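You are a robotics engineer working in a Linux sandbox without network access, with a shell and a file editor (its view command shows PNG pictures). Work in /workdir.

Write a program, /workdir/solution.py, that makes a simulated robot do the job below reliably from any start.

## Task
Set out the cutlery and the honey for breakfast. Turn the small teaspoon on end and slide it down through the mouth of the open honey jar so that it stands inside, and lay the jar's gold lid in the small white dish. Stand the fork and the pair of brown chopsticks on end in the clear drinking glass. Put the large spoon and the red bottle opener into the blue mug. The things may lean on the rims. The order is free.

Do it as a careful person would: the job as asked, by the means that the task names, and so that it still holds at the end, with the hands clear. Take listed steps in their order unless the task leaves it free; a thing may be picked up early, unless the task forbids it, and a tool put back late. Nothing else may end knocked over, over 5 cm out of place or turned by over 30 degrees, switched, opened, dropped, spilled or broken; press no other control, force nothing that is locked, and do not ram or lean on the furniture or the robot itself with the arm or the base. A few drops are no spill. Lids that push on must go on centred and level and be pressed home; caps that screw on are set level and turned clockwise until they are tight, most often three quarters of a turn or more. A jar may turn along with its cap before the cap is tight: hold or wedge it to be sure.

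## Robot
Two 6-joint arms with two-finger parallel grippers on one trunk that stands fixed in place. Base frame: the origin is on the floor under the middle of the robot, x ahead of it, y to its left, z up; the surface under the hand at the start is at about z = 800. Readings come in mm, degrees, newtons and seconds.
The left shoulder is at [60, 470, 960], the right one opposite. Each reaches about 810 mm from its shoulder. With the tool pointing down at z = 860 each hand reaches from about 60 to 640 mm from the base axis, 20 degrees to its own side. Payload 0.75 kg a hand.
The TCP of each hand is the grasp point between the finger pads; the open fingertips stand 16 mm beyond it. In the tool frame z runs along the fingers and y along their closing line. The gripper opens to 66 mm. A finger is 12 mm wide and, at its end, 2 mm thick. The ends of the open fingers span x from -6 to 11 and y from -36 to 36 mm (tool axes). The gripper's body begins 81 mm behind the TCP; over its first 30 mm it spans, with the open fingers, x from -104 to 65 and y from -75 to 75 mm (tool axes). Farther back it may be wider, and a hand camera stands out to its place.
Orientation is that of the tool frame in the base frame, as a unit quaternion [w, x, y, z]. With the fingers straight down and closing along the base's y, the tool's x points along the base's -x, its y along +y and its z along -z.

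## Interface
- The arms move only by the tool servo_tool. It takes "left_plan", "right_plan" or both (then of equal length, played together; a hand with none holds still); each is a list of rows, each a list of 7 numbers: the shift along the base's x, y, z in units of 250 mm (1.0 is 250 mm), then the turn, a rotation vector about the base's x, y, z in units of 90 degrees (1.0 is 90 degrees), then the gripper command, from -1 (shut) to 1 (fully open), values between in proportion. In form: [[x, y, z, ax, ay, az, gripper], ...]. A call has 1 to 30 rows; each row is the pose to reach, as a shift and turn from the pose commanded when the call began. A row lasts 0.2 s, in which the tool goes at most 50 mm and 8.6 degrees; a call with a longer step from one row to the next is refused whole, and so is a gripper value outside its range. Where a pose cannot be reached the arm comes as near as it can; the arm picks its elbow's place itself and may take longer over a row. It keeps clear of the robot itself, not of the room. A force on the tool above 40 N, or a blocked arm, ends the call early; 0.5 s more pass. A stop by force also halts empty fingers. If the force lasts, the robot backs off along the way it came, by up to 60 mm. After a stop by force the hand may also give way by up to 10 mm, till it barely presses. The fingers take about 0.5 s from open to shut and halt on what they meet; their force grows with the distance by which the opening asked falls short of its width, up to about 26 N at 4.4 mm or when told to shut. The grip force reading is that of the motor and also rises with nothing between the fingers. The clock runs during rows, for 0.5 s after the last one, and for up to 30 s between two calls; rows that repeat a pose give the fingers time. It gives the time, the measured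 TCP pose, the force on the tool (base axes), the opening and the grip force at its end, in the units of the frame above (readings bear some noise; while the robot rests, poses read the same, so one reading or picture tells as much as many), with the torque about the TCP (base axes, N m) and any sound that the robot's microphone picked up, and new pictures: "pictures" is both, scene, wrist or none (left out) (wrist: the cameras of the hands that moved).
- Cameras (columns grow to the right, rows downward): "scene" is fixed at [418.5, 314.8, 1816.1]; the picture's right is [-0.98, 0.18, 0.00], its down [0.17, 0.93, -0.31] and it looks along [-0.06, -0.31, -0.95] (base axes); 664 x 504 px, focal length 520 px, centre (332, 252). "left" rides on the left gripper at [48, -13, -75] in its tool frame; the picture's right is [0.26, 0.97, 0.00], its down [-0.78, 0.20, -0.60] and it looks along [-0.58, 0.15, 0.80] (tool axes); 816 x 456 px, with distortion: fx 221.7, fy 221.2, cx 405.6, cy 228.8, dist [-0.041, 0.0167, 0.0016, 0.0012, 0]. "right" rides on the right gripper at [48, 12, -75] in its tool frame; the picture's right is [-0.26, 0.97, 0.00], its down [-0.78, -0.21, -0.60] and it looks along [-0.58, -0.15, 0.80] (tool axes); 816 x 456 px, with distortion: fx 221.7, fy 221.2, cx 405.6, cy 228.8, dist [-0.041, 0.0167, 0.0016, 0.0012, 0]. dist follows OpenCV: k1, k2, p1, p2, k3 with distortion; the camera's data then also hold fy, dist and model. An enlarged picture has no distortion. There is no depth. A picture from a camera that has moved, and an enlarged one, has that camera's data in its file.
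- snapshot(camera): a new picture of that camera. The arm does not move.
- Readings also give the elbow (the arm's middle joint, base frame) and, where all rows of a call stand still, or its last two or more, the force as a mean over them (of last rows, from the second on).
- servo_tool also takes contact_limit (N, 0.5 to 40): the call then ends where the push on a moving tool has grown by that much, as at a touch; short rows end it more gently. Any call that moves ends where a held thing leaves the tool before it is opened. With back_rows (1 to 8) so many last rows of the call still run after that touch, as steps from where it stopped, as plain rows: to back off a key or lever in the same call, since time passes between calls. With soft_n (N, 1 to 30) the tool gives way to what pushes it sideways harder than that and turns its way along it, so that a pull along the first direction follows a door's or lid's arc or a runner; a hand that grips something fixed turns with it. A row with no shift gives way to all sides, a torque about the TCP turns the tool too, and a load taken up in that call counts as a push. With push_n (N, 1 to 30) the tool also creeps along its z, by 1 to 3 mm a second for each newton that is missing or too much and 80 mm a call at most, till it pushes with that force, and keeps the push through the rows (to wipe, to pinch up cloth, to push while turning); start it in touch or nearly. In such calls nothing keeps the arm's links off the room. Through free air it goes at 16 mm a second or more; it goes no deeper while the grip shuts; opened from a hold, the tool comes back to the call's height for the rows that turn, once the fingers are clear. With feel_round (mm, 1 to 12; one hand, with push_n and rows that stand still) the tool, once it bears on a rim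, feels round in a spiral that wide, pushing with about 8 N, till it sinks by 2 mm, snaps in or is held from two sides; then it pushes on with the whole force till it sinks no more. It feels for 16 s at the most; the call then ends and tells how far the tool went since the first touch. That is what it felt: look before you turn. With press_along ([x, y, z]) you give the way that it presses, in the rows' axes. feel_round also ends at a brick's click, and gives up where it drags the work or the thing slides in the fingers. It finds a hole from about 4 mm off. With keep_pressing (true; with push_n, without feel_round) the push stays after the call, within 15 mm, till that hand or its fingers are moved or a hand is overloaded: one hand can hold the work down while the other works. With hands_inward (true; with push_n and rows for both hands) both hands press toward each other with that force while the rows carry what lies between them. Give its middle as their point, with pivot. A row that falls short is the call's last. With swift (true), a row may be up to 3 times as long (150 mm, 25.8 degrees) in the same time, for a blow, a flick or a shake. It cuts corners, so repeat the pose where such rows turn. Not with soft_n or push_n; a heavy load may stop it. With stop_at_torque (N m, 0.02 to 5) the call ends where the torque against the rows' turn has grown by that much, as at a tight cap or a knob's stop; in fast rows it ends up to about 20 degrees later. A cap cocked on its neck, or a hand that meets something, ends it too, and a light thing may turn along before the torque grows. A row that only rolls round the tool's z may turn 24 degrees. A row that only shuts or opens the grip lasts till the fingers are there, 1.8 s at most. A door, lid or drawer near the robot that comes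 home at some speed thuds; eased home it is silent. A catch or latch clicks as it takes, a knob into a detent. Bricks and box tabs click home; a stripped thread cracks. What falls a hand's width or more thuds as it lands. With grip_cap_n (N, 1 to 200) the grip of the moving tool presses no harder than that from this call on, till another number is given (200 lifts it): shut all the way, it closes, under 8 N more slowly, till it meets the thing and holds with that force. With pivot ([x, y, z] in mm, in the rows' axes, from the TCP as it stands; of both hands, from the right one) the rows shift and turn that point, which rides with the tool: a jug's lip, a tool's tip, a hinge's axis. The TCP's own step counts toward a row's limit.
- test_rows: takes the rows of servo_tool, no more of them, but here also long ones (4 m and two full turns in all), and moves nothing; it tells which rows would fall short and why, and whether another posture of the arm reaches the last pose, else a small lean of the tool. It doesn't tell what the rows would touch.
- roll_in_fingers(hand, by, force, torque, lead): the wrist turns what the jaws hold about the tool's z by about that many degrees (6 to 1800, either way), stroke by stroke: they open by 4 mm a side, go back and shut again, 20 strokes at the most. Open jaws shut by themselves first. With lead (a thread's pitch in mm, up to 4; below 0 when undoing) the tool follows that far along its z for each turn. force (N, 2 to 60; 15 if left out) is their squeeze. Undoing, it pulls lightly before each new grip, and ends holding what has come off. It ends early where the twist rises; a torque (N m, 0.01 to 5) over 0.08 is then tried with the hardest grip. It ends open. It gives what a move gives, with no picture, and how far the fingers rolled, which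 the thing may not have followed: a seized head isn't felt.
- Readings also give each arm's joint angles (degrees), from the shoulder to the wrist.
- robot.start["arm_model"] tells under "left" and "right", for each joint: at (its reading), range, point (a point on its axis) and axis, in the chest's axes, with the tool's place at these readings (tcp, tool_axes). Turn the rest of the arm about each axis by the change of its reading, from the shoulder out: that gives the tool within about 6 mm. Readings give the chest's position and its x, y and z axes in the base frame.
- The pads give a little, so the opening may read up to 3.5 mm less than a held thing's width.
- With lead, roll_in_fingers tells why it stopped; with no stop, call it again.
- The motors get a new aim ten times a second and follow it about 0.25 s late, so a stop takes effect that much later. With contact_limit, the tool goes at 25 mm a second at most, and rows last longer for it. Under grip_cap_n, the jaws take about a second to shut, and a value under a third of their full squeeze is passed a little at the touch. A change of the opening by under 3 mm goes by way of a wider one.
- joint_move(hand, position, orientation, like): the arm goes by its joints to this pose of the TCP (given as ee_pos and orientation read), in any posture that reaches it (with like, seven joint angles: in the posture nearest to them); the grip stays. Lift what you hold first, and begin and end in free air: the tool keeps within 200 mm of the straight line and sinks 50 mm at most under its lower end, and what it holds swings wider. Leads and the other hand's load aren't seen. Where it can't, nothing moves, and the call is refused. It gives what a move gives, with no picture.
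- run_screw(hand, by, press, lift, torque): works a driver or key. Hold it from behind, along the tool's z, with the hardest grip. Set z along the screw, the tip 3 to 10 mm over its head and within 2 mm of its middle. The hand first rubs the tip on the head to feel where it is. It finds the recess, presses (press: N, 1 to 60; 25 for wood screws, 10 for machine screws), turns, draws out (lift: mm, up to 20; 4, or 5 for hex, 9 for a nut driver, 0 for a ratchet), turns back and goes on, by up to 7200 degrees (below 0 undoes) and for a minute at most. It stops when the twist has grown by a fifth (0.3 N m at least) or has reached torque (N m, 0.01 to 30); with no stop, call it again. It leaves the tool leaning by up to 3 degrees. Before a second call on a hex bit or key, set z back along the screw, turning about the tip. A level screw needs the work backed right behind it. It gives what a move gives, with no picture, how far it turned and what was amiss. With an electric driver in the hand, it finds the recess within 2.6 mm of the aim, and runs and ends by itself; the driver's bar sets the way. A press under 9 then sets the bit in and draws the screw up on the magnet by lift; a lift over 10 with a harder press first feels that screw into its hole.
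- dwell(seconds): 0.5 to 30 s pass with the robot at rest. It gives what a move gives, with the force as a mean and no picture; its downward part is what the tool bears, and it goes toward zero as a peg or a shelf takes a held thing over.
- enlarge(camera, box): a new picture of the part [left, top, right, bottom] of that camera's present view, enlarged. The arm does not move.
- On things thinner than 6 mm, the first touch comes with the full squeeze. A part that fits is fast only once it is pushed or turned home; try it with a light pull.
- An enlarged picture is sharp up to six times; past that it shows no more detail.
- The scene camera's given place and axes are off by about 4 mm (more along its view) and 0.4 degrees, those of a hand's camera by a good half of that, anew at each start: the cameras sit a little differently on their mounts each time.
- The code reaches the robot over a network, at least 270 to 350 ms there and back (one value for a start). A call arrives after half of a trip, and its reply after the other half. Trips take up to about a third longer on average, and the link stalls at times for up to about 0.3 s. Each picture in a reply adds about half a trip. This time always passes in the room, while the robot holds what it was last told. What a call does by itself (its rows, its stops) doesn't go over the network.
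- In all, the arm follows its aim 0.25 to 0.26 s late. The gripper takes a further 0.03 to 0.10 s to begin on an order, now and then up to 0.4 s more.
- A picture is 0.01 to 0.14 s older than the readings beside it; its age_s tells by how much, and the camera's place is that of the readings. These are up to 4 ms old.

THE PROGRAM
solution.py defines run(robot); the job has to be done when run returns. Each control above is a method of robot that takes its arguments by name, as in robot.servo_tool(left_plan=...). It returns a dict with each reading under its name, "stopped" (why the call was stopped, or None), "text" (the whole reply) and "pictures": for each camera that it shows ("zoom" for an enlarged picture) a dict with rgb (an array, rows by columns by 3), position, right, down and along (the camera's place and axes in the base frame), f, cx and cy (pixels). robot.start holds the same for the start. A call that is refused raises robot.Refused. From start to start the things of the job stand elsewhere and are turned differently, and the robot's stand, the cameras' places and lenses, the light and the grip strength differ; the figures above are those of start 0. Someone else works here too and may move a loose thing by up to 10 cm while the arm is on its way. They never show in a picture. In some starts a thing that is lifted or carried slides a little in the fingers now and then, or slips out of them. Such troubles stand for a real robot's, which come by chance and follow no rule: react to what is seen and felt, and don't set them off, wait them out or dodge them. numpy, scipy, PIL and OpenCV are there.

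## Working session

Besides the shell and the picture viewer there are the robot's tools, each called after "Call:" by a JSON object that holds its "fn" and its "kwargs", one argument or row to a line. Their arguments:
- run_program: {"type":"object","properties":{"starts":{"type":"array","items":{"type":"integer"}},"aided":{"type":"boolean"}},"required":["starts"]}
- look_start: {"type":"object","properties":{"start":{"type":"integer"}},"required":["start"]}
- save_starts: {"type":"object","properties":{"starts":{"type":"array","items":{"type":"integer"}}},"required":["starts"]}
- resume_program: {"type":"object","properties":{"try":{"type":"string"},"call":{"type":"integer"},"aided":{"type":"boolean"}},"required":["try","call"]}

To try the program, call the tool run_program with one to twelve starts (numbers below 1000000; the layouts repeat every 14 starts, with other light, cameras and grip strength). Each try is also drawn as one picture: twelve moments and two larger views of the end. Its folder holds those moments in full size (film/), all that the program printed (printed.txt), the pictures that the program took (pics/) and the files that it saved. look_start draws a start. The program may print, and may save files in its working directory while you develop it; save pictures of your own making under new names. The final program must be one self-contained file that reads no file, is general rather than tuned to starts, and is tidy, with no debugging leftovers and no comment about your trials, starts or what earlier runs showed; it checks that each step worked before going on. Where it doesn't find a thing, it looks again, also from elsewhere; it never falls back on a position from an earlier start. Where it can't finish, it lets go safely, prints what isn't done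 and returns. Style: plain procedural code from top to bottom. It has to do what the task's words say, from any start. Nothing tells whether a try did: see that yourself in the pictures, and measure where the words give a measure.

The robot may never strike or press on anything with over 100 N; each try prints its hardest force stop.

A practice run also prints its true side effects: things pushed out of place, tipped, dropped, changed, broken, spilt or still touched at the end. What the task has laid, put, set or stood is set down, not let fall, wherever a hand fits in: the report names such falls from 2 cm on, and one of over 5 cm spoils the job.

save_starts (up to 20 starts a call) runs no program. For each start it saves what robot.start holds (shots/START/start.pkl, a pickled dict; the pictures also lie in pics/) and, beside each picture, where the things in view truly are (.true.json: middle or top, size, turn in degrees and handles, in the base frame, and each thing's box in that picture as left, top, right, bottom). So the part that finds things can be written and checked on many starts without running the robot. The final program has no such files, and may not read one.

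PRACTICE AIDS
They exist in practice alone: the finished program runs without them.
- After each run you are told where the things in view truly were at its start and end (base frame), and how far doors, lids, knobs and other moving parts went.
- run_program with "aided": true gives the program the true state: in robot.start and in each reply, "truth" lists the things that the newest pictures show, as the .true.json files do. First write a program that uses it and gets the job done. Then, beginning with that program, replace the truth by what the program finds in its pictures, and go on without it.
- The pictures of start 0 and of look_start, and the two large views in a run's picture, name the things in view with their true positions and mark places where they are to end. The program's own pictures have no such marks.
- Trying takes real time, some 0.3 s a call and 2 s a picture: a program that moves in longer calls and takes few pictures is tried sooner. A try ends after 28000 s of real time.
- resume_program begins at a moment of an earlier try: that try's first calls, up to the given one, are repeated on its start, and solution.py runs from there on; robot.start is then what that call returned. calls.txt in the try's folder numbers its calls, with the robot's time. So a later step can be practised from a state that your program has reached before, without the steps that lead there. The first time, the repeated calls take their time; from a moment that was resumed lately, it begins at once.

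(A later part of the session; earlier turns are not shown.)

```bash
cd /workdir && cat src/10_base.py && cat src/20_calib.py
```

```text
"""Set out the cutlery and the honey for breakfast.

Lengths are in mm and angles in degrees. A pose is a 4 x 4 matrix; most helpers also take stacks of them.
"""
import cv2
import numpy as np
from numpy.linalg import inv, norm
from scipy.spatial.distance import cdist
from scipy.spatial.transform import Rotation

TABLE = 800.0
UP = np.array([0.0, 0.0, 1.0])
HANDS = ("left", "right")
OTHER = {"left": "right", "right": "left"}
SIDE = {"left": -1.0, "right": 1.0}

# What the program has learnt so far: the last readings, the calibration, the things' poses.
state = {}
random = np.random.default_rng(0)


# ---------------------------------------------------------------- geometry

def unit(v):
    return np.asarray(v, float) / (norm(v, axis=-1, keepdims=True) + 1e-9)


def heading(degrees):
    a = np.radians(degrees)
    return np.stack([np.cos(a), np.sin(a), 0 * a], -1)


def bearing(v):
    return np.degrees(np.arctan2(v[..., 1], v[..., 0]))


def angle_between(a, b):
    return np.degrees(np.arccos(np.clip(np.sum(unit(a) * unit(b), -1), -1, 1)))


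def shift(vector):
    pose = np.tile(np.eye(4), np.shape(vector)[:-1] + (1, 1))
    pose[..., :3, 3] = vector
    return pose


def turn(vector):
    """The pose that turns by a rotation vector."""
    pose = shift(np.zeros(np.shape(vector)))
    pose[..., :3, :3] = Rotation.from_rotvec(np.radians(vector).reshape(-1, 3)).as_matrix().reshape(pose.shape[:-2] + (3, 3))
    return pose


def spin(axis, degrees):
    """The pose that turns about the x, y or z axis."""
    i, j = {"x": (1, 2), "y": (2, 0), "z": (0, 1)}[axis]
    a = np.radians(degrees)
    pose = np.tile(np.eye(4), np.shape(a) + (1, 1))
    pose[..., i, i] = pose[..., j, j] = np.cos(a)
    pose[..., j, i], pose[..., i, j] = np.sin(a), -np.sin(a)
    return pose


def nudge(x):
    """The pose made of a shift and a rotation vector, six numbers in all."""
    return shift(x[..., :3]) @ turn(x[..., 3:])


def raised(pose, height):
    return shift(np.multiply.outer(height, UP)) @ pose


def place(pose):
    return pose[..., :3, 3]


def axes(pose):
    return pose[..., :3, :3]


def carried(pose, points):
    """Points that are given in the pose's frame, in the frame around it."""
    return np.asarray(points, float) @ np.swapaxes(axes(pose), -1, -2) + place(pose)[..., None, :]


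def turn_between(a, b):
    """Rotation vector that takes the axes of pose a to those of pose b."""
    return Rotation.from_matrix(axes(b) @ np.swapaxes(axes(a), -1, -2)).as_rotvec(degrees=True)


def options(**values):
    """All combinations of the values, as one array under each name."""
    return dict(zip(values, (grid.ravel() for grid in np.meshgrid(*values.values(), indexing="ij"))))


def search(score, spread, stages, first=1500, count=400):
    """Differential evolution round zero; score(guesses, stage) rates rows of numbers. Gives the best and its score."""
    guesses = np.vstack([0 * spread, random.normal(size=(first, len(spread))) * spread])
    for stage in stages:
        scores = np.concatenate([score(part, stage) for part in np.array_split(guesses, len(guesses) // 500 + 1)])
        best = guesses[np.argsort(-scores)[:count // 10]]
        a, b, c = best[random.integers(len(best), size=(3, count))]
        guesses = np.vstack([best, a + 0.8 * random.random((count, 1)) * (b - c)
                             + 0.04 * spread * random.random((count, 1)) * random.normal(size=a.shape)])
    return best[0], scores.max()


# ---------------------------------------------------------------- arms

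SHOULDER = {"left": np.array([60.0, 470.0, 960.0]), "right": np.array([60.0, -470.0, 960.0])}
UPPER_ARM, FOREARM, HAND_LENGTH, ELBOW_BEND = 305.9, 300.0, 200.0, 11.25
FULL_OPENING = 66.0


def tool_pose(position, azimuth, tilt, roll=0.0):
    """Fingers tilted from straight down toward the azimuth; at roll 0 the camera is on the low side."""
    return shift(position) @ spin("z", azimuth) @ spin("y", 180 - np.asarray(tilt)) @ spin("z", roll)


def links(hand, q):
    """The elbow's place, the wrist's place and the tool's pose at these joint angles."""
    s = SIDE[hand]
    base = spin("z", s * q[..., 0])
    fore = base @ spin("y", q[..., 1] + q[..., 2])
    tool = fore @ spin("z", s * q[..., 3]) @ spin("y", q[..., 4]) @ spin("z", s * q[..., 5])
    elbow = SHOULDER[hand] + UPPER_ARM * (base @ spin("y", q[..., 1] + ELBOW_BEND))[..., :3, 2]
    wrist = elbow + FOREARM * fore[..., :3, 2]
    tool[..., :3, 3] = wrist + HAND_LENGTH * tool[..., :3, 2]
    return elbow, wrist, tool


def forward(hand, q):
    return links(hand, q)[2]


def inverse(hand, tool):
    """Joint angles for a pose of the tool; where it is too far, the elbow comes out straight."""
    s = SIDE[hand]
    w = place(tool) - HAND_LENGTH * tool[..., :3, 2] - SHOULDER[hand]
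    bend = np.arccos(np.clip((np.sum(w * w, -1) - UPPER_ARM ** 2 - FOREARM ** 2) / (2 * UPPER_ARM * FOREARM), -1, 1))
    lean = np.degrees(np.arctan2(norm(w[..., :2], axis=-1), w[..., 2])
                      - np.arctan2(FOREARM * np.sin(bend), UPPER_ARM + FOREARM * np.cos(bend)))
    M = spin("y", -lean - np.degrees(bend)) @ spin("z", -bearing(w)) @ tool
    return np.stack([s * bearing(w), lean - ELBOW_BEND, np.degrees(bend) + ELBOW_BEND, s * bearing(M[..., :3, 2]),
                     np.degrees(np.arccos(np.clip(M[..., 2, 2], -1, 1))), s * bearing(M[..., 2, :2] * [-1, 1])], -1)


def read_pose(hand):
    w, x, y, z = state["reply"][hand + "_orientation"]
    return shift(state["reply"][hand + "_ee_pos"]) @ turn(Rotation.from_quat([x, y, z, w]).as_rotvec(degrees=True))


def joints(hand):
    """The true joint angles."""
    return inverse(hand, read_pose(hand)) + state["errors"][hand]


def hand_pose(hand):
    """The true pose of the tool."""
    return forward(hand, joints(hand))


def opening(hand):
    return state["reply"][hand + "_opening"]


def arms_as_read():
    return {hand: (inverse(hand, read_pose(hand)), opening(hand)) for hand in HANDS}


# ---------------------------------------------------------------- cameras

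def view_of(picture, camera):
    """A picture with all that is needed to place its camera, whose axes are right, down and along."""
    view = {key: picture[key] for key in ("rgb", "f", "cx", "cy")}
    mount = shift(picture["position"])
    mount[:3, :3] = np.array([picture["right"], picture["down"], picture["along"]]).T
    return dict(view, camera=camera, fy=picture.get("fy", picture["f"]), dist=picture.get("dist"), arms=arms_as_read(),
                mount=inv(read_pose(camera)) @ mount if camera in HANDS else mount)


def camera_pose(view, errors=None):
    """The true pose of a view's camera."""
    errors, camera = errors or state["errors"], view["camera"]
    mount = view["mount"] @ nudge(errors[camera + " camera"])
    return forward(camera, view["arms"][camera][0] + errors[camera]) @ mount if camera in HANDS else mount


def project(view, points, eye=None):
    """Pixels (column, row) at which points appear."""
    eye = camera_pose(view) if eye is None else eye
    d = (np.asarray(points) - place(eye)) @ axes(eye)
    z = np.maximum(d[..., 2], 1e-3)
    x, y = np.clip(d[..., 0] / z, -2.6, 2.6), np.clip(d[..., 1] / z, -2.6, 2.6)
    if view["dist"] is not None:
        k1, k2, p1, p2, k3 = view["dist"]
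        r = x * x + y * y
        g = 1 + r * (k1 + r * (k2 + r * k3))
        x, y = x * g + 2 * p1 * x * y + p2 * (r + 2 * x * x), y * g + p1 * (r + 2 * y * y) + 2 * p2 * x * y
    return np.stack([view["cx"] - 0.5 + view["f"] * x, view["cy"] - 0.5 + view["fy"] * y], -1)


def hit_table(eye, rays):
    """Where rays, given in a camera's axes, meet the counter."""
    d = rays @ axes(eye).T
    return place(eye) + d * ((TABLE - place(eye)[2]) / np.minimum(d[..., 2], -1e-6))[..., None]


def shows(view, points, eye=None):
    """Which points lie in the view and are not hidden by the fingers of the camera's own hand."""
    eye = camera_pose(view) if eye is None else eye
    uv = project(view, points, eye)
    seen = np.all((uv >= 0) & (uv <= np.array(view["rgb"].shape[1::-1]) - 1), -1)
    if view["camera"] in HANDS:
        lens, d = place(view["mount"]), (points - place(eye)) @ axes(eye) @ axes(view["mount"]).T
        t = (12 - lens[0]) / np.minimum(d[..., 0], -1e-6)
        y, z = np.abs(lens[1] + t * d[..., 1]) - view["arms"][view["camera"]][1] / 2, lens[2] + t * d[..., 2]
        seen &= ((z > 22 - 0.45 * np.maximum(y, 0)) | ((y < -8) & (z > -45))) & (d @ view["mount"][:3, 2] > 10)
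    return seen


def pick(image, uv):
    """An image's values at a 2-d array of pixels; zero outside it."""
    return cv2.remap(image, np.clip(uv, -9, 9999).astype(np.float32), None, cv2.INTER_LINEAR)


def sample(view, points, eye=None):
    """Colours at a 2-d array of points, and which of them the view shows."""
    return pick(view["rgb"], project(view, points, eye)).astype(np.float32), shows(view, points, eye)


def plane(area, step, z=TABLE):
    """Grid of points over the area (x from, x to, y from, y to); rows follow x, columns y."""
    x, y = np.meshgrid(np.arange(area[0], area[1], step), np.arange(area[2], area[3], step), indexing="ij")
    return np.stack([x, y, np.full(x.shape, z)], -1)


def mosaic(views, points):
    """One picture of the points from several views of the same camera, and which of them it shows."""
    total, weight = np.zeros(points.shape, np.float32), np.zeros(points.shape[:2], np.float32)
    for view in views:
        colours, seen = sample(view, points)
        w = np.minimum(cv2.distanceTransform(seen.astype(np.uint8), cv2.DIST_L1, 3), 20) * (view["f"] / 1000) ** 4
        total += colours * w[..., None]
        weight += w
    return total / np.maximum(weight, 1e-9)[..., None], weight > 0


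def snapshot(robot, camera):
    return view_of(robot.snapshot(camera=camera)["pictures"][camera], camera)


def close_up(robot, camera, points):
    """Enlarged picture round the points."""
    whole = dict(state["lenses"][camera], arms=arms_as_read())
    size = np.array(whole["rgb"].shape[1::-1])
    uv = np.clip(project(whole, points).reshape(-1, 2), 0, size)
    low, high = uv.min(0), uv.max(0)
    half = np.clip(np.max((high - low) / size), 1 / 6, 1) * size / 2
    middle = np.clip((low + high) / 2, half, size - half)
    box = [int(round(v)) for v in np.r_[middle - half, middle + half]]
    return view_of(robot.enlarge(camera=camera, box=box)["pictures"]["zoom"], camera)
# ---------------------------------------------------------------- calibration
# The pattern of the counter, as the scene camera maps it, is found again in the hand cameras' pictures.
# That gives the joints' offsets and the errors of all three camera mounts.

MAP_AREA, MAP_STEP, PATCH = (200, 790, -520, 540), 1.5, 14
EXPECTED_ERRORS = {"left": [1.5, 1, 1.5, 4, 3, 3], "right": [1.5, 1, 1.5, 4, 3, 3],
                   "left camera": [1.5, 1.5, 1.5, 0.2, 0.2, 0.2], "right camera": [1.5, 1.5, 1.5, 0.2, 0.2, 0.2],
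                   "scene camera": [4, 4, 6, 0.4, 0.4, 0.4]}


def pattern(colours, seen):
    """The counter's pattern at an even contrast, and where the counter is bare."""
    smooth = cv2.GaussianBlur(colours, (0, 0), 0.8)
    grey = smooth.mean(-1)
    filled = np.where(seen, grey, np.median(grey[seen]) if seen.any() else 0)
    ground = cv2.medianBlur(np.clip(filled, 0, 255).astype(np.uint8), 31).astype(np.float32)
    odd = (grey + 8 > 1.7 * (ground + 8)) | (grey > 110) | (np.ptp(smooth, axis=-1) > 10 + 0.25 * grey) | ~seen
    bare = (cv2.dilate(odd.astype(np.uint8), np.ones((5, 5), np.uint8)) == 0).astype(np.float32)

    def blur(a, sigma):
        return cv2.GaussianBlur(a * bare, (0, 0), sigma) / (cv2.GaussianBlur(bare, (0, 0), sigma) + 1e-4)

    fine = blur(np.log(colours.mean(-1) + 8), 1.3)
    detail = fine - blur(fine, 6)
    return np.tanh(0.7 * detail / (np.sqrt(blur(detail ** 2, 6)) + 0.015)) * bare, bare


def map_counter(views):
    points = plane(MAP_AREA, MAP_STEP)
    state["map"] = {"points": points, "pattern": pattern(*mosaic(views, points))[0],
                    "view": views[0], "eye": camera_pose(views[0])}


def correlate(view, eye, reach):
    """Patches of the view, put on the map by this camera pose, and how well each fits the map round there."""
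    points = state["map"]["points"]
    colours, seen = sample(view, points, eye)
    mine, bare = pattern(colours, seen & (unit(place(eye) - points)[..., 2] > 0.35))
    known = cv2.copyMakeBorder(state["map"]["pattern"], reach, reach, reach, reach, cv2.BORDER_CONSTANT)
    usable = cv2.blur(bare, (2 * PATCH + 1, 2 * PATCH + 1), borderType=cv2.BORDER_CONSTANT) > 0.65
    step = max(7, int(np.sqrt(usable.sum() / 250)))
    cells = [(i, j) for i in range(PATCH, usable.shape[0] - PATCH, step)
             for j in range(PATCH, usable.shape[1] - PATCH, step) if usable[i, j]]
    fits = [cv2.matchTemplate(known[i - PATCH:i + PATCH + 1 + 2 * reach, j - PATCH:j + PATCH + 1 + 2 * reach],
                              mine[i - PATCH:i + PATCH + 1, j - PATCH:j + PATCH + 1], cv2.TM_CCOEFF_NORMED)
            for i, j in cells]
    return np.array([points[cell] for cell in cells]), np.array(fits)


def rough_pose(view):
    """The camera pose, within a wide range, at which most patches fit the map."""
    reach, eye = 36, camera_pose(view)
    places, fits = correlate(view, eye, reach)
    if len(places) < 10:
        return eye
    rays = carried(inv(eye), places)
    slopes = np.array([hit_table(eye @ nudge(e / 2), rays) - hit_table(eye @ nudge(-e / 2), rays) for e in np.eye(6)])
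    fits = np.array([cv2.dilate(np.maximum(fit, 0) ** 3, np.ones((3, 3))) for fit in fits])

    def score(guesses, _):
        cell = np.clip(np.rint(np.tensordot(guesses, slopes[..., :2], 1) / MAP_STEP).astype(int) + reach, 0, 2 * reach)
        return fits[np.arange(len(fits)), cell[..., 0], cell[..., 1]].mean(-1)

    return eye @ nudge(search(score, np.array([8, 8, 8, 3.5, 3.5, 3.5]), range(12), 5000, 1000)[0])


def match_to_map(view, eye, reach):
    """Pairs of rays, from this view and from the scene camera, to the same spots of the counter."""
    mine, theirs, weights = [], [], []
    for spot, fit in zip(*correlate(view, eye, reach)):
        i, j = np.unravel_index(fit.argmax(), fit.shape)
        if fit[i, j] < 0.5 or not (0 < i < 2 * reach and 0 < j < 2 * reach):
            continue
        peak = [k - reach + 0.5 * (a - c) / (a + c - 2 * b - 1e-9)
                for k, (a, b, c) in ((i, fit[i - 1:i + 2, j]), (j, fit[i, j - 1:j + 2]))]
        mine.append(spot)
        theirs.append(spot + MAP_STEP * np.r_[peak, 0])
        weights.append(min(1, (fit[i, j] - 0.3) / 0.5) * min(1, 250 / norm(spot - place(eye))))
    return {"view": view, "weights": np.array(weights)[:, None], "mine": carried(inv(eye), np.reshape(mine, (-1, 3))),
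            "theirs": carried(inv(state["map"]["eye"]), np.reshape(theirs, (-1, 3)))}


def mismatch(match, errors):
    return (hit_table(camera_pose(match["view"], errors), match["mine"])
            - hit_table(camera_pose(state["map"]["view"], errors), match["theirs"]))[:, :2]


def fit_errors(softness):
    """Fit all errors to the matches; a match that is more than softness mm off counts little."""
    names = list(EXPECTED_ERRORS)
    scale = np.concatenate([EXPECTED_ERRORS[name] for name in names])
    x = np.concatenate([state["errors"][name] for name in names])
    weights = np.vstack([match["weights"] for match in state["matches"]])

    def misses(x):
        errors = dict(zip(names, x.reshape(-1, 6)))
        return np.vstack([mismatch(match, errors) for match in state["matches"]])

    for _ in range(2):
        r = misses(x)
        J = np.stack([(misses(x + 0.01 * e) - r) / 0.01 for e in np.eye(len(x))], -1)
        step = np.zeros(len(x))
        for _ in range(10):
            w = 0.5 * weights / (1 + np.sum((r + J @ step) ** 2, -1, keepdims=True) / softness ** 2)
            A = (J * w[..., None]).reshape(-1, len(x))
            step = -np.linalg.solve(A.T @ A + np.diag(scale ** -2.0), A.T @ (r * w).ravel() + x / scale ** 2)
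        x = x + step
    state["errors"] = dict(zip(names, x.reshape(-1, 6)))


def agreeing(match):
    return int(np.sum(norm(mismatch(match, state["errors"]), axis=1) < 2))


def calibrate(scene_views, views):
    """Fit the errors to the hand cameras' views; tells for each hand how many of its views agree with the fit."""
    map_counter(scene_views)
    state["matches"] = [match_to_map(view, rough_pose(view), 6) for view in views]
    for softness in (30, 8, 3):
        fit_errors(softness)
    for reach, softness in ((8, 2.5), (4, 1.5)):
        map_counter(scene_views)
        state["matches"] = [match_to_map(view, camera_pose(view), reach) for view in views]
        fit_errors(softness)
    return {hand: sum(agreeing(m) >= 30 for m in state["matches"] if m["view"]["camera"] == hand) for hand in HANDS}
```

```bash
cd /workdir && cat src/30_shapes.py && cat src/40_find.py
```

```text
# ---------------------------------------------------------------- the things' shapes

# A piece of cutlery lies along its own x, from the handle's end, with z up from the counter. Each row is a
# section: x, half width, height of its edges, and how far it bulges below and above them.
CUTLERY = {
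    "teaspoon": [(0, 1.5, 1.5, 1, 1), (1.5, 3.5, 1.5, 1, 1), (5, 4.8, 1.8, 1, 1), (20, 4.7, 3.5, 1, 1), (45, 3.9, 7, 1, 1),
                 (75, 2.9, 11.5, 1, 1), (88, 2.4, 12.5, 1, 1), (94, 3.3, 12, 2, 0), (98, 8.3, 11.5, 4.5, 0),
                 (105, 12.3, 11, 8, 0), (110, 14, 10.5, 9.5, 0), (116, 14.5, 10, 10, 0), (123, 13.6, 10, 9, 0),
                 (130, 11, 9.5, 7, 0), (135, 8, 9.5, 4.5, 0), (140, 3, 9.5, 1, 0)],
    "large spoon": [(0, 2, 1.5, 1, 1), (2, 4.6, 1.5, 1, 1), (7, 6.4, 1.8, 1, 1), (20, 6.4, 3.3, 1, 1), (60, 5.3, 8.8, 1, 1),
                    (100, 3.9, 15, 1, 1), (119, 3.2, 16.5, 1, 1), (128, 4, 15.5, 2.5, 0), (134, 11, 15, 6, 0),
                    (140, 15.5, 14, 10, 0), (149, 19, 13.5, 12.5, 0), (157, 20, 13, 13, 0), (167, 19, 12.5, 11.5, 0),
                    (177, 15.5, 12, 9, 0), (185, 10.5, 12, 6, 0), (190, 4, 12, 1, 0)],
    "fork": [(0, 1.5, 1.5, 1, 1), (2, 4.2, 1.5, 1, 1), (7, 5.8, 2, 1, 1), (40, 5.2, 5, 1, 1), (90, 3.2, 11, 1, 1),
             (108, 2.5, 12, 1, 1), (117, 3.3, 10.7, 1, 1), (125, 6.5, 8, 1, 1), (135, 10.5, 5, 1, 1), (146, 12.5, 2.5, 1, 1),
             (162, 12.3, 2, 1, 1), (178, 11.8, 8, 1, 1), (195.5, 11, 21, 1, 1)],
    "bottle opener": [(0, 6, 11, 6, 6), (8, 10.3, 11, 10.3, 10.3), (30, 11.8, 11, 11, 11.8), (57, 10.3, 11, 10.3, 10.3),
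                      (89, 7.7, 11, 7.7, 7.7), (90, 5.5, 11, 5.5, 5.5), (98, 5.5, 11, 5.5, 5.5), (101, 11, 11, 1.5, 1.5),
                      (106, 18, 11, 1.5, 1.5), (112, 21, 11, 1.5, 1.5), (136, 20.8, 11, 1.5, 1.5),
                      (140.5, 16, 11, 1.5, 1.5), (142, 10, 11, 1.5, 1.5)],
    "chopsticks": [(0, 7.3, 4, 3.5, 3.5), (25.5, 7.3, 4, 3.5, 3.5), (26, 8.8, 4, 4, 4), (76, 8.8, 4, 4, 4),
                   (77, 6.8, 4, 3, 3), (230.5, 5, 4, 1.7, 1.7)],
}
TWO_FACED = ("teaspoon", "large spoon", "fork")
# Edges inside a piece's outline, each from one (x, y) to another: tines, the opener's hole, the paper band.
MARKS = {"fork": [(152, y, 192, y) for y in (-8.8, -4.8, -1.8, 1.8, 4.8, 8.8)],
         "bottle opener": [(116, -14, 131, -14), (116, 14, 131, 14), (134, -11, 134, 11)],
         "chopsticks": [(26, -7, 26, 7), (76, -7, 76, 7)]}

# A round thing stands on its own origin. Each row is a circle: radius, height, and how far round it shows to
# either side of the viewer. FLANKS gives the outer wall, as radius and height at its foot and at its top.
ROUND = {"jar": [(26.5, 95, 180), (22.5, 95, 180), (31, 82, 80), (35, 65, 110), (35.5, 5, 80)],
         "glass": [(39.3, 92, 180), (37.5, 92, 180), (34.5, 4, 80), (26, 10, 180)],
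         "mug": [(39.5, 95, 180), (35.5, 95, 180), (38, 2, 80)],
         "dish": [(42.5, 30, 180), (23.5, 10, 180)],
         "lid": [(28.7, 14, 180), (29.5, 1, 80)]}
FLANKS = {"jar": (35.5, 8, 35.5, 64), "glass": (34.5, 4, 39.5, 90), "mug": (39, 4, 39.5, 93)}
FLOOR = {"jar": 5.0, "glass": 12.0, "mug": 7.0, "dish": 10.0}
GOALS = {"lid": "dish", "teaspoon": "jar", "bottle opener": "mug", "large spoon": "mug", "fork": "glass", "chopsticks": "glass"}


def length(name):
    return float(CUTLERY[name][-1][0])


def sections(name, x):
    """Half width, height, lower and upper bulge of a piece of cutlery at these distances from its handle's end."""
    rows = np.array(CUTLERY[name], float)
    return [np.interp(x, rows[:, 0], rows[:, k]) for k in (1, 2, 3, 4)]


def spine(name, x):
    """Points along the middle of a piece of cutlery, in its own frame."""
    _, z, below, above = sections(name, x)
    return np.stack([np.asarray(x, float), 0 * z, z + (above - below) / 2], -1)


def middle(name):
    return spine(name, length(name) / 2) if name in CUTLERY else np.zeros(3)


def skin(name):
    """Points on the surface of a piece of cutlery or of the lid, in its own frame."""
    if name == "lid":
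        return np.vstack([29 * heading(np.arange(0, 360, 20)) + height * UP for height in (0, 14)])
    x, width, z, below, above = np.array(CUTLERY[name], float).T
    return np.vstack([np.c_[x, y, h] for y, h in ((width, z), (-width, z), (0 * x, z - below), (0 * x, z + above))])


def grounded(pose, points):
    """The pose, shifted up or down till the lowest of these points in its frame just touches the counter."""
    return raised(pose, TABLE - carried(pose, points)[..., 2].min(-1))


def lying(name, face_down):
    """The pose in which a thing lies on the bare counter along x, with its middle over the origin."""
    pitches = np.arange(-12, 12.1, 0.5) if face_down else [0]
    poses = grounded(spin("y", pitches) @ spin("x", 180 * face_down) @ shift(-middle(name)), skin(name))
    return poses[carried(poses, skin(name))[..., 2].mean(-1).argmin()]


def strokes_along(points):
    return np.stack([points[1:], points[:-1]], 1)


def outline(name, eye):
    """Short strokes, as pairs of points in the thing's frame, along the edges that show from the point eye."""
    if name in ROUND:
        lines = [radius * heading(bearing(eye) + np.linspace(-arc, arc, arc // 7 + 2)) + height * UP
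                 for radius, height, arc in ROUND[name]]
        if name in FLANKS and norm(eye[:2]) > 100:
            foot, low, top, high = FLANKS[name]
            edge = np.degrees(np.arccos(top / norm(eye[:2])))
            lines += [np.linspace(foot * out + low * UP, top * out + high * UP, 7)
                      for out in heading(bearing(eye) + np.array([edge, -edge]))]
        return np.vstack([strokes_along(line) for line in lines])
    rows = np.array(CUTLERY[name], float)
    rows = np.vstack([rows[0] * [1, 0, 1, 0, 0], rows, rows[-1] * [1, 0, 1, 0, 0]])
    way = np.r_[0, np.cumsum(norm(np.diff(rows[:, :2], axis=0) * [1, 1.5], axis=1))]
    x, width, z, below, above = (np.interp(np.linspace(0, way[-1], 42), way, column) for column in rows.T)
    sight = unit(eye - spine(name, x))
    lines = []
    for side in (1, -1):
        ny, nz = side * sight[:, 2], -side * sight[:, 1]
        depth = np.where(nz > 0, above, below)
        reach = np.hypot(width * ny, depth * nz) + 1e-6
        lines.append(np.stack([x, width ** 2 * ny / reach, z + depth ** 2 * nz / reach], -1))
    for mark in MARKS.get(name, ()):
        points = np.linspace(mark[:2], mark[2:], 4)
        _, z, _, above = sections(name, points[:, 0])
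        lines.append(np.c_[points, z + np.sign(eye[2]) * above])
    return np.vstack([strokes_along(line) for line in lines])


# ---------------------------------------------------------------- fitting shapes to pictures

BLURS = (4, 2, 1, 0.5)


def edge_field(image, noise=1.2):
    """The direction of the edges as a doubled angle; its length is near one on an edge that stands out."""
    image = cv2.GaussianBlur(image.astype(np.float32), (0, 0), 0.9)
    gx, gy = (cv2.Sobel(image, cv2.CV_32F, *order, scale=1 / 8) for order in ((1, 0), (0, 1)))
    xx, xy, yy = (gx * gx).mean(-1), (gx * gy).mean(-1), (gy * gy).mean(-1)
    around = cv2.GaussianBlur(np.sqrt(xx + yy), (0, 0), 8) ** 2
    return np.dstack([yy - xx, -2 * xy]) / (xx + yy + 2 * around + noise ** 2)[..., None]


def arms_in(view):
    """Balls that fill the arms, other than the camera's own, as they stood when the picture was taken."""
    return np.vstack([arm_balls(hand, q + state["errors"][hand], gap)
                      for hand, (q, gap) in view["arms"].items() if hand != view["camera"]])


def hidden(points, eye, balls):
    """Which points the balls hide from the point eye."""
    sight = unit(eye - points)
    offset = balls[:, :3] - points[:, None]
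    along = np.clip(np.sum(offset * sight[:, None], -1), 0, norm(eye - points, axis=1)[:, None])
    return np.any(norm(offset - along[..., None] * sight[:, None], axis=-1) < balls[:, 3], 1)


def witnesses_of(views, name, pose, part=(-99, 999), anywhere=False):
    """From each view that shows enough of a thing at this pose, what is needed to rate poses near it.

    Only the part between two values of the thing's x counts. With anywhere, the pose is only a rough guess: no
    stroke is taken to be hidden, and the edges of the arms are wiped out instead.
    """
    witnesses = []
    for view in views:
        eye, arms = camera_pose(view), arms_in(view)
        strokes = outline(name, 1e5 * UP if anywhere else place(inv(pose) @ eye))
        strokes = strokes[(strokes[:, 0, 0] > part[0]) & (strokes[:, 0, 0] < part[1])]
        points = carried(pose, strokes.mean(1))
        if not anywhere:
            strokes = strokes[shows(view, points, eye) & ~hidden(points, place(eye), arms)]
        if len(strokes) < 12:
            continue
        field = edge_field(view["rgb"].astype(np.float32) - view.get("before", 0))
        if anywhere:
            arms = arms[shows(view, arms[:, :3], eye) | (carried(inv(eye), arms[:, :3])[:, 2] > 150)]
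            radii = view["f"] * arms[:, 3] / norm(arms[:, :3] - place(eye), axis=1)
            for spot, radius in zip(project(view, arms[:, :3], eye), radii):
                cv2.circle(field, spot.astype(int).tolist(), int(radius), (0, 0), -1)
        witnesses.append({"view": view, "eye": eye, "strokes": strokes, "field": field, "level": None,
                          "pixel": view["f"] / norm(points.mean(0) - place(eye))})
    return witnesses


def rate(witnesses, poses, level):
    """How well the outline at each pose lies on the views' edges, at one of the blurs."""
    agreements, blur = [], BLURS[level]
    for seen in witnesses:
        if seen["level"] != level:
            seen.update(level=level, blurred=cv2.GaussianBlur(seen["field"], (0, 0), max(0.5, blur * seen["pixel"])) * max(1, blur))
        ends = project(seen["view"], carried(poses, seen["strokes"].reshape(-1, 3)), seen["eye"])
        a, b = ends[:, 0::2], ends[:, 1::2]
        dx, dy = np.moveaxis(b - a, -1, 0)
        field = pick(seen["blurred"], (a + b) / 2)
        # A stroke that is seen nearly end on counts for little.
        least = 0.3 * seen["pixel"] * norm(seen["strokes"][:, 0] - seen["strokes"][:, 1], axis=1)
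        size = np.maximum(dx * dx + dy * dy, least ** 2) + 0.1
        agreements.append((field[..., 0] * (dx * dx - dy * dy) + field[..., 1] * 2 * dx * dy) / size)
    return np.hstack(agreements).mean(-1)


def fit(name, views, pose, spread, frame=None):
    """The pose near the given one at which a thing fits the views best, and the mean agreement there.

    spread gives the likely shifts and turns in the axes of frame, or about the thing's middle in the base's axes.
    """
    frame = shift(carried(pose, [middle(name)])[0]) if frame is None else frame
    spread = np.array(spread, float)
    witnesses = witnesses_of(views, name, pose)
    if not witnesses:
        return pose, 0.0

    def score(guesses, level):
        return (rate(witnesses, frame @ nudge(guesses) @ inv(frame) @ pose, level)
                - 0.004 * np.sum((guesses / (spread + 1e-6)) ** 2, -1))

    best = frame @ nudge(search(score, spread, (0, 0, 1, 1, 1, 2, 2, 2, 3, 3, 3, 3))[0]) @ inv(frame) @ pose
    return best, float(rate(witnesses, best[None], 3)[0])
# ---------------------------------------------------------------- finding the things

CELL = 2.0
# The things in the order in which they are sought, each with the least agreement that counts as seeing it.
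CONVINCING = {"lid": 0.25, "mug": 0.22, "dish": 0.25, "bottle opener": 0.22, "jar": 0.14, "glass": 0.13,
              "chopsticks": 0.28, "large spoon": 0.28, "fork": 0.28, "teaspoon": 0.27}


def top_view(views):
    """Edges and colours of the counter, from views that were taken from one place."""
    colours, seen = mosaic(views, plane(MAP_AREA, CELL / 2))
    field = edge_field(colours, 1.0) * cv2.erode(seen.astype(np.uint8), np.ones((7, 7), np.uint8))[..., None]
    background = state["background"] if views[0]["camera"] == "scene" and "background" in state else 0 * field
    return {"eye": place(camera_pose(views[0])), "colours": cv2.blur(colours, (3, 3)),
            "field": cv2.GaussianBlur(field, (0, 0), 1.4) - background * seen[..., None]}


def learn_background(views):
    """Note the edges that belong to none of the things, so that they mislead no later search."""
    top = top_view(views)
    for name, pose in state["things"].items():
        balls = body(name, pose)
        for spot, radius in zip(top_pixels(top, balls[:, :3]), balls[:, 3]):
            cv2.circle(top["field"], spot.astype(int).tolist(), int(radius + 12), (0, 0), -1)
    state["background"] = top["field"]


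def top_pixels(top, points):
    """The pixels of a top view at which points above the counter appear."""
    eye = top["eye"]
    spots = eye[:2] + (points[..., :2] - eye[:2]) * (eye[2] - TABLE) / (eye[2] - points[..., 2:])
    return ((spots - MAP_AREA[::2]) / (CELL / 2))[..., ::-1]


def telltale(name, top, pose):
    """Whether a thing at this pose has its own colour, and the pose, with the mug's handle turned to where it is blue."""
    rings = np.vstack([radius * heading(np.arange(0, 360, 15)) for radius in (14, 20, 25)])
    spots = {"lid": rings + 14 * UP, "dish": rings + 20 * UP, "jar": rings / 2 + 88 * UP,
             "bottle opener": spine("bottle opener", np.arange(8, 85, 4)),
             "chopsticks": [(x, y, 6) for x in range(90, 220, 10) for y in range(-7, 8, 2)],
             "mug": [(x, y, z) for x, z in ((71, 42), (71, 54), (68, 65), (62, 73), (54, 77)) for y in (-3, 0, 3)]}
    if name not in spots:
        return True, pose
    poses = pose @ spin("z", np.arange(0, 360, 3) if name == "mug" else [0])
    r, g, b = np.moveaxis(pick(top["colours"], top_pixels(top, carried(poses, spots[name]))) + 3, -1, 0)
    gold, white = (r > 1.2 * b) & (g > 1.1 * b), (r > 85) & (g > 85) & (b > 85)
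    red, brown, blue = (r > 1.22 * g) & (r > 1.22 * b), (r > 1.1 * g) & (r > 1.1 * b), (b > 1.3 * r) & (b > g + 14)
    share = {"lid": gold, "dish": white, "jar": red, "bottle opener": red, "chopsticks": brown, "mug": blue}[name].mean(-1)
    return share.max() > (0.12 if name == "chopsticks" else 0.4), poses[share.argmax()]


def candidates(name, top, area):
    """The poses in an area at which a thing's outline best meets the edges of a top view, the best first."""
    strokes = outline(name, 1e5 * UP)
    weights = np.ones(len(strokes))
    if name in CUTLERY:
        # An edge that runs on beyond the ends belongs to something else.
        beyond = [[(x, y, 3), (x + 1, y, 3)] for y in (-4, 4) for d in (10, 18, 26, 34) for x in (-d, length(name) + d)]
        strokes, weights = np.vstack([strokes, beyond]), np.r_[weights, np.full(len(beyond), -2.0)]
    centre = middle(name) * [1, 1, 0]
    spots, slopes = strokes.mean(1) - centre, bearing(strokes[:, 0] - strokes[:, 1])
    heights = 4 * np.rint(spots[:, 2] / 4) if name in CUTLERY else np.rint(spots[:, 2] / 2) * 2
    pad = int(norm(spots[:, :2], axis=1).max() / CELL) + 2
    grid = plane(np.add(area, pad * CELL * np.array([-1, 1, -1, 1])), CELL)
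    rows, columns = np.array(grid.shape[:2]) - 2 * pad
    fields = {z: pick(top["field"], top_pixels(top, grid + z * UP)) for z in set(heights)}
    layers = {(z, k): field @ np.float32(heading(30 * k)[:2] * [-1, 1]) for z, field in fields.items() for k in range(12)}

    best, best_yaw = np.full((rows, columns), -99, np.float32), np.zeros((rows, columns))
    for yaw in range(0, 360, 3) if name in CUTLERY else [0]:
        total = np.zeros((rows, columns), np.float32)
        cells = np.rint(carried(spin("z", yaw), spots)[:, :2] / CELL).astype(int) + pad
        for (i, j), z, k, weight in zip(cells, heights, np.rint((slopes + yaw) / 15).astype(int) % 12, weights):
            cv2.scaleAdd(layers[z, k][i:i + rows, j:j + columns], weight, total, total)
        best_yaw[total > best] = yaw
        best = np.maximum(best, total)
    peaks = np.argwhere((best >= cv2.dilate(best, np.ones((9, 9)))) & (best > 0))
    return [(shift(grid[i + pad, j + pad]) @ spin("z", best_yaw[i, j]) @ shift(-centre), best[i, j] / np.sum(weights > 0))
            for i, j in peaks[np.argsort(-best[tuple(peaks.T)])[:40]]]


def body(name, pose):
    """Balls that fill a thing at this pose."""
    if name in WALLS:
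        _, radius, height = WALLS[name]
        return np.array([np.r_[place(pose) + z * UP, radius] for z in np.linspace(10, max(10, height - 20), 4)])
    return balls_at(pose, thing_balls(name))


def explained(name, pose, top, others):
    """Whether most of what would be a thing at this pose is, in the top view, one of the other things."""
    mine = top_pixels(top, body(name, pose)[:, :3])
    covered = np.zeros(len(mine), bool)
    for other, where in others.items():
        balls = body(other, where)
        covered |= np.any(cdist(mine, top_pixels(top, balls[:, :3])) * CELL / 2 < balls[:, 3] + 4, 1)
    return covered.mean() > 0.45


def lying_spread(name, size):
    return [size, size, 0, 0, 0, size / 2 if name in CUTLERY else 0]


def find(name, top, area, others, views, doubt=0.0):
    """The pose of a thing on the counter, as a top view suggests it and the views bear it out, or None."""
    found = []
    for pose, rough in candidates(name, top, area):
        if len(found) == 5 or rough < (0.75 * found[0][2] if found else 0.7 * (CONVINCING[name] + doubt)):
            break
        if telltale(name, top, pose)[0] and not explained(name, pose, top, others):
            found.append(fit(name, views, pose, lying_spread(name, 3)) + (rough,))
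    pose, agreement, _ = max(found, key=lambda entry: entry[1] + entry[2], default=(None, 0, 0))
    note(name, [(round(f[1], 2), round(float(f[2]), 2)) for f in found], level=1)  # DEV
    return telltale(name, top, pose)[1] if agreement > CONVINCING[name] + doubt else None


def fallen(name, rough, views):
    """The pose near a rough one of a thing that may lie face down or at a slant, and its agreement with the views."""
    centre = carried(rough, [middle(name)])[0]
    spread = np.array([12, 12, 5, 14 if name in ("lid", "bottle opener") else 6, 14, 6 if name in CUTLERY else 0.0])
    # At the border of the known stretch the counter may end, so a part that lies there may hang lower.
    margins = inland(carried(rough, skin(name)))
    borne = skin(name)[margins >= min(30, np.median(margins))]
    found = []
    for face_down in (False, True) if name in TWO_FACED else (False,):
        plain = raised(lying(name, face_down), -TABLE)

        def poses(numbers):
            pose = shift(centre + numbers[..., :3]) @ spin("z", bearing(rough[:3, 0])) @ turn(numbers[..., 3:]) @ plain
            return raised(grounded(pose, borne), np.abs(numbers[..., 2]))

        def score(guesses, level):
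            return rate(witnesses, poses(guesses), level) - 0.01 * np.sum(np.tanh(np.abs(guesses / (spread + 1e-6)))[:, 2:5], -1)

        witnesses = witnesses_of(views, name, poses(0 * spread))
        if witnesses:
            best, agreement = search(score, spread, (0, 0, 0, 1, 1, 1, 2, 2, 2, 3, 3, 3, 3), 5000, 600)
            found.append((poses(best), agreement))
    note("fallen", name, [round(float(f[1]), 2) for f in found])  # DEV
    return max(found, key=lambda entry: entry[1], default=(rough, 0.0))


def standing(name, end, views):
    """The pose in which a piece, with that end down, leans in its vessel, and its agreement with the views."""
    vessel = GOALS[name]
    centre, (inner, _, height) = place(state["things"][vessel]), WALLS[vessel]
    foot, shaft = spine(name, np.array([length(name), length(name) - 95] if end == 1 else [0, 95]))
    along_x = spin("y", np.degrees(np.arctan2(*(shaft - foot)[[2, 0]]))) @ shift(-foot)
    spread = np.array([180, 180, 12, 8, 6, 5.0])

    def poses(numbers):
        azimuth, roll, out, aside, lift, slack = numbers.T
        low = np.stack([np.clip(out - 14, -inner, 10), np.clip(aside, -25, 25), FLOOR[vessel] + np.abs(lift)], -1)
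        way = np.stack([inner - 2 - np.abs(slack), 0 * slack, height + 0 * slack], -1) - low
        return (shift(centre) @ spin("z", azimuth) @ shift(low) @ spin("z", bearing(way))
                @ spin("y", angle_between(way, UP) - 90) @ spin("x", roll) @ along_x)

    def score(guesses, level):
        return rate(witnesses, poses(guesses), level) - 0.004 * np.sum((guesses / spread)[:, 2:] ** 2, -1)

    sunk = -1 if vessel == "glass" else 60
    witnesses = witnesses_of(views, name, poses(0 * spread), (-1, length(name) - sunk) if end == 1 else (sunk, 999), anywhere=True)
    best, agreement = search(score, spread, (0, 0, 0, 0, 1, 1, 1, 1, 2, 2, 2, 2), 8000, 1000)
    return poses(best), agreement
```

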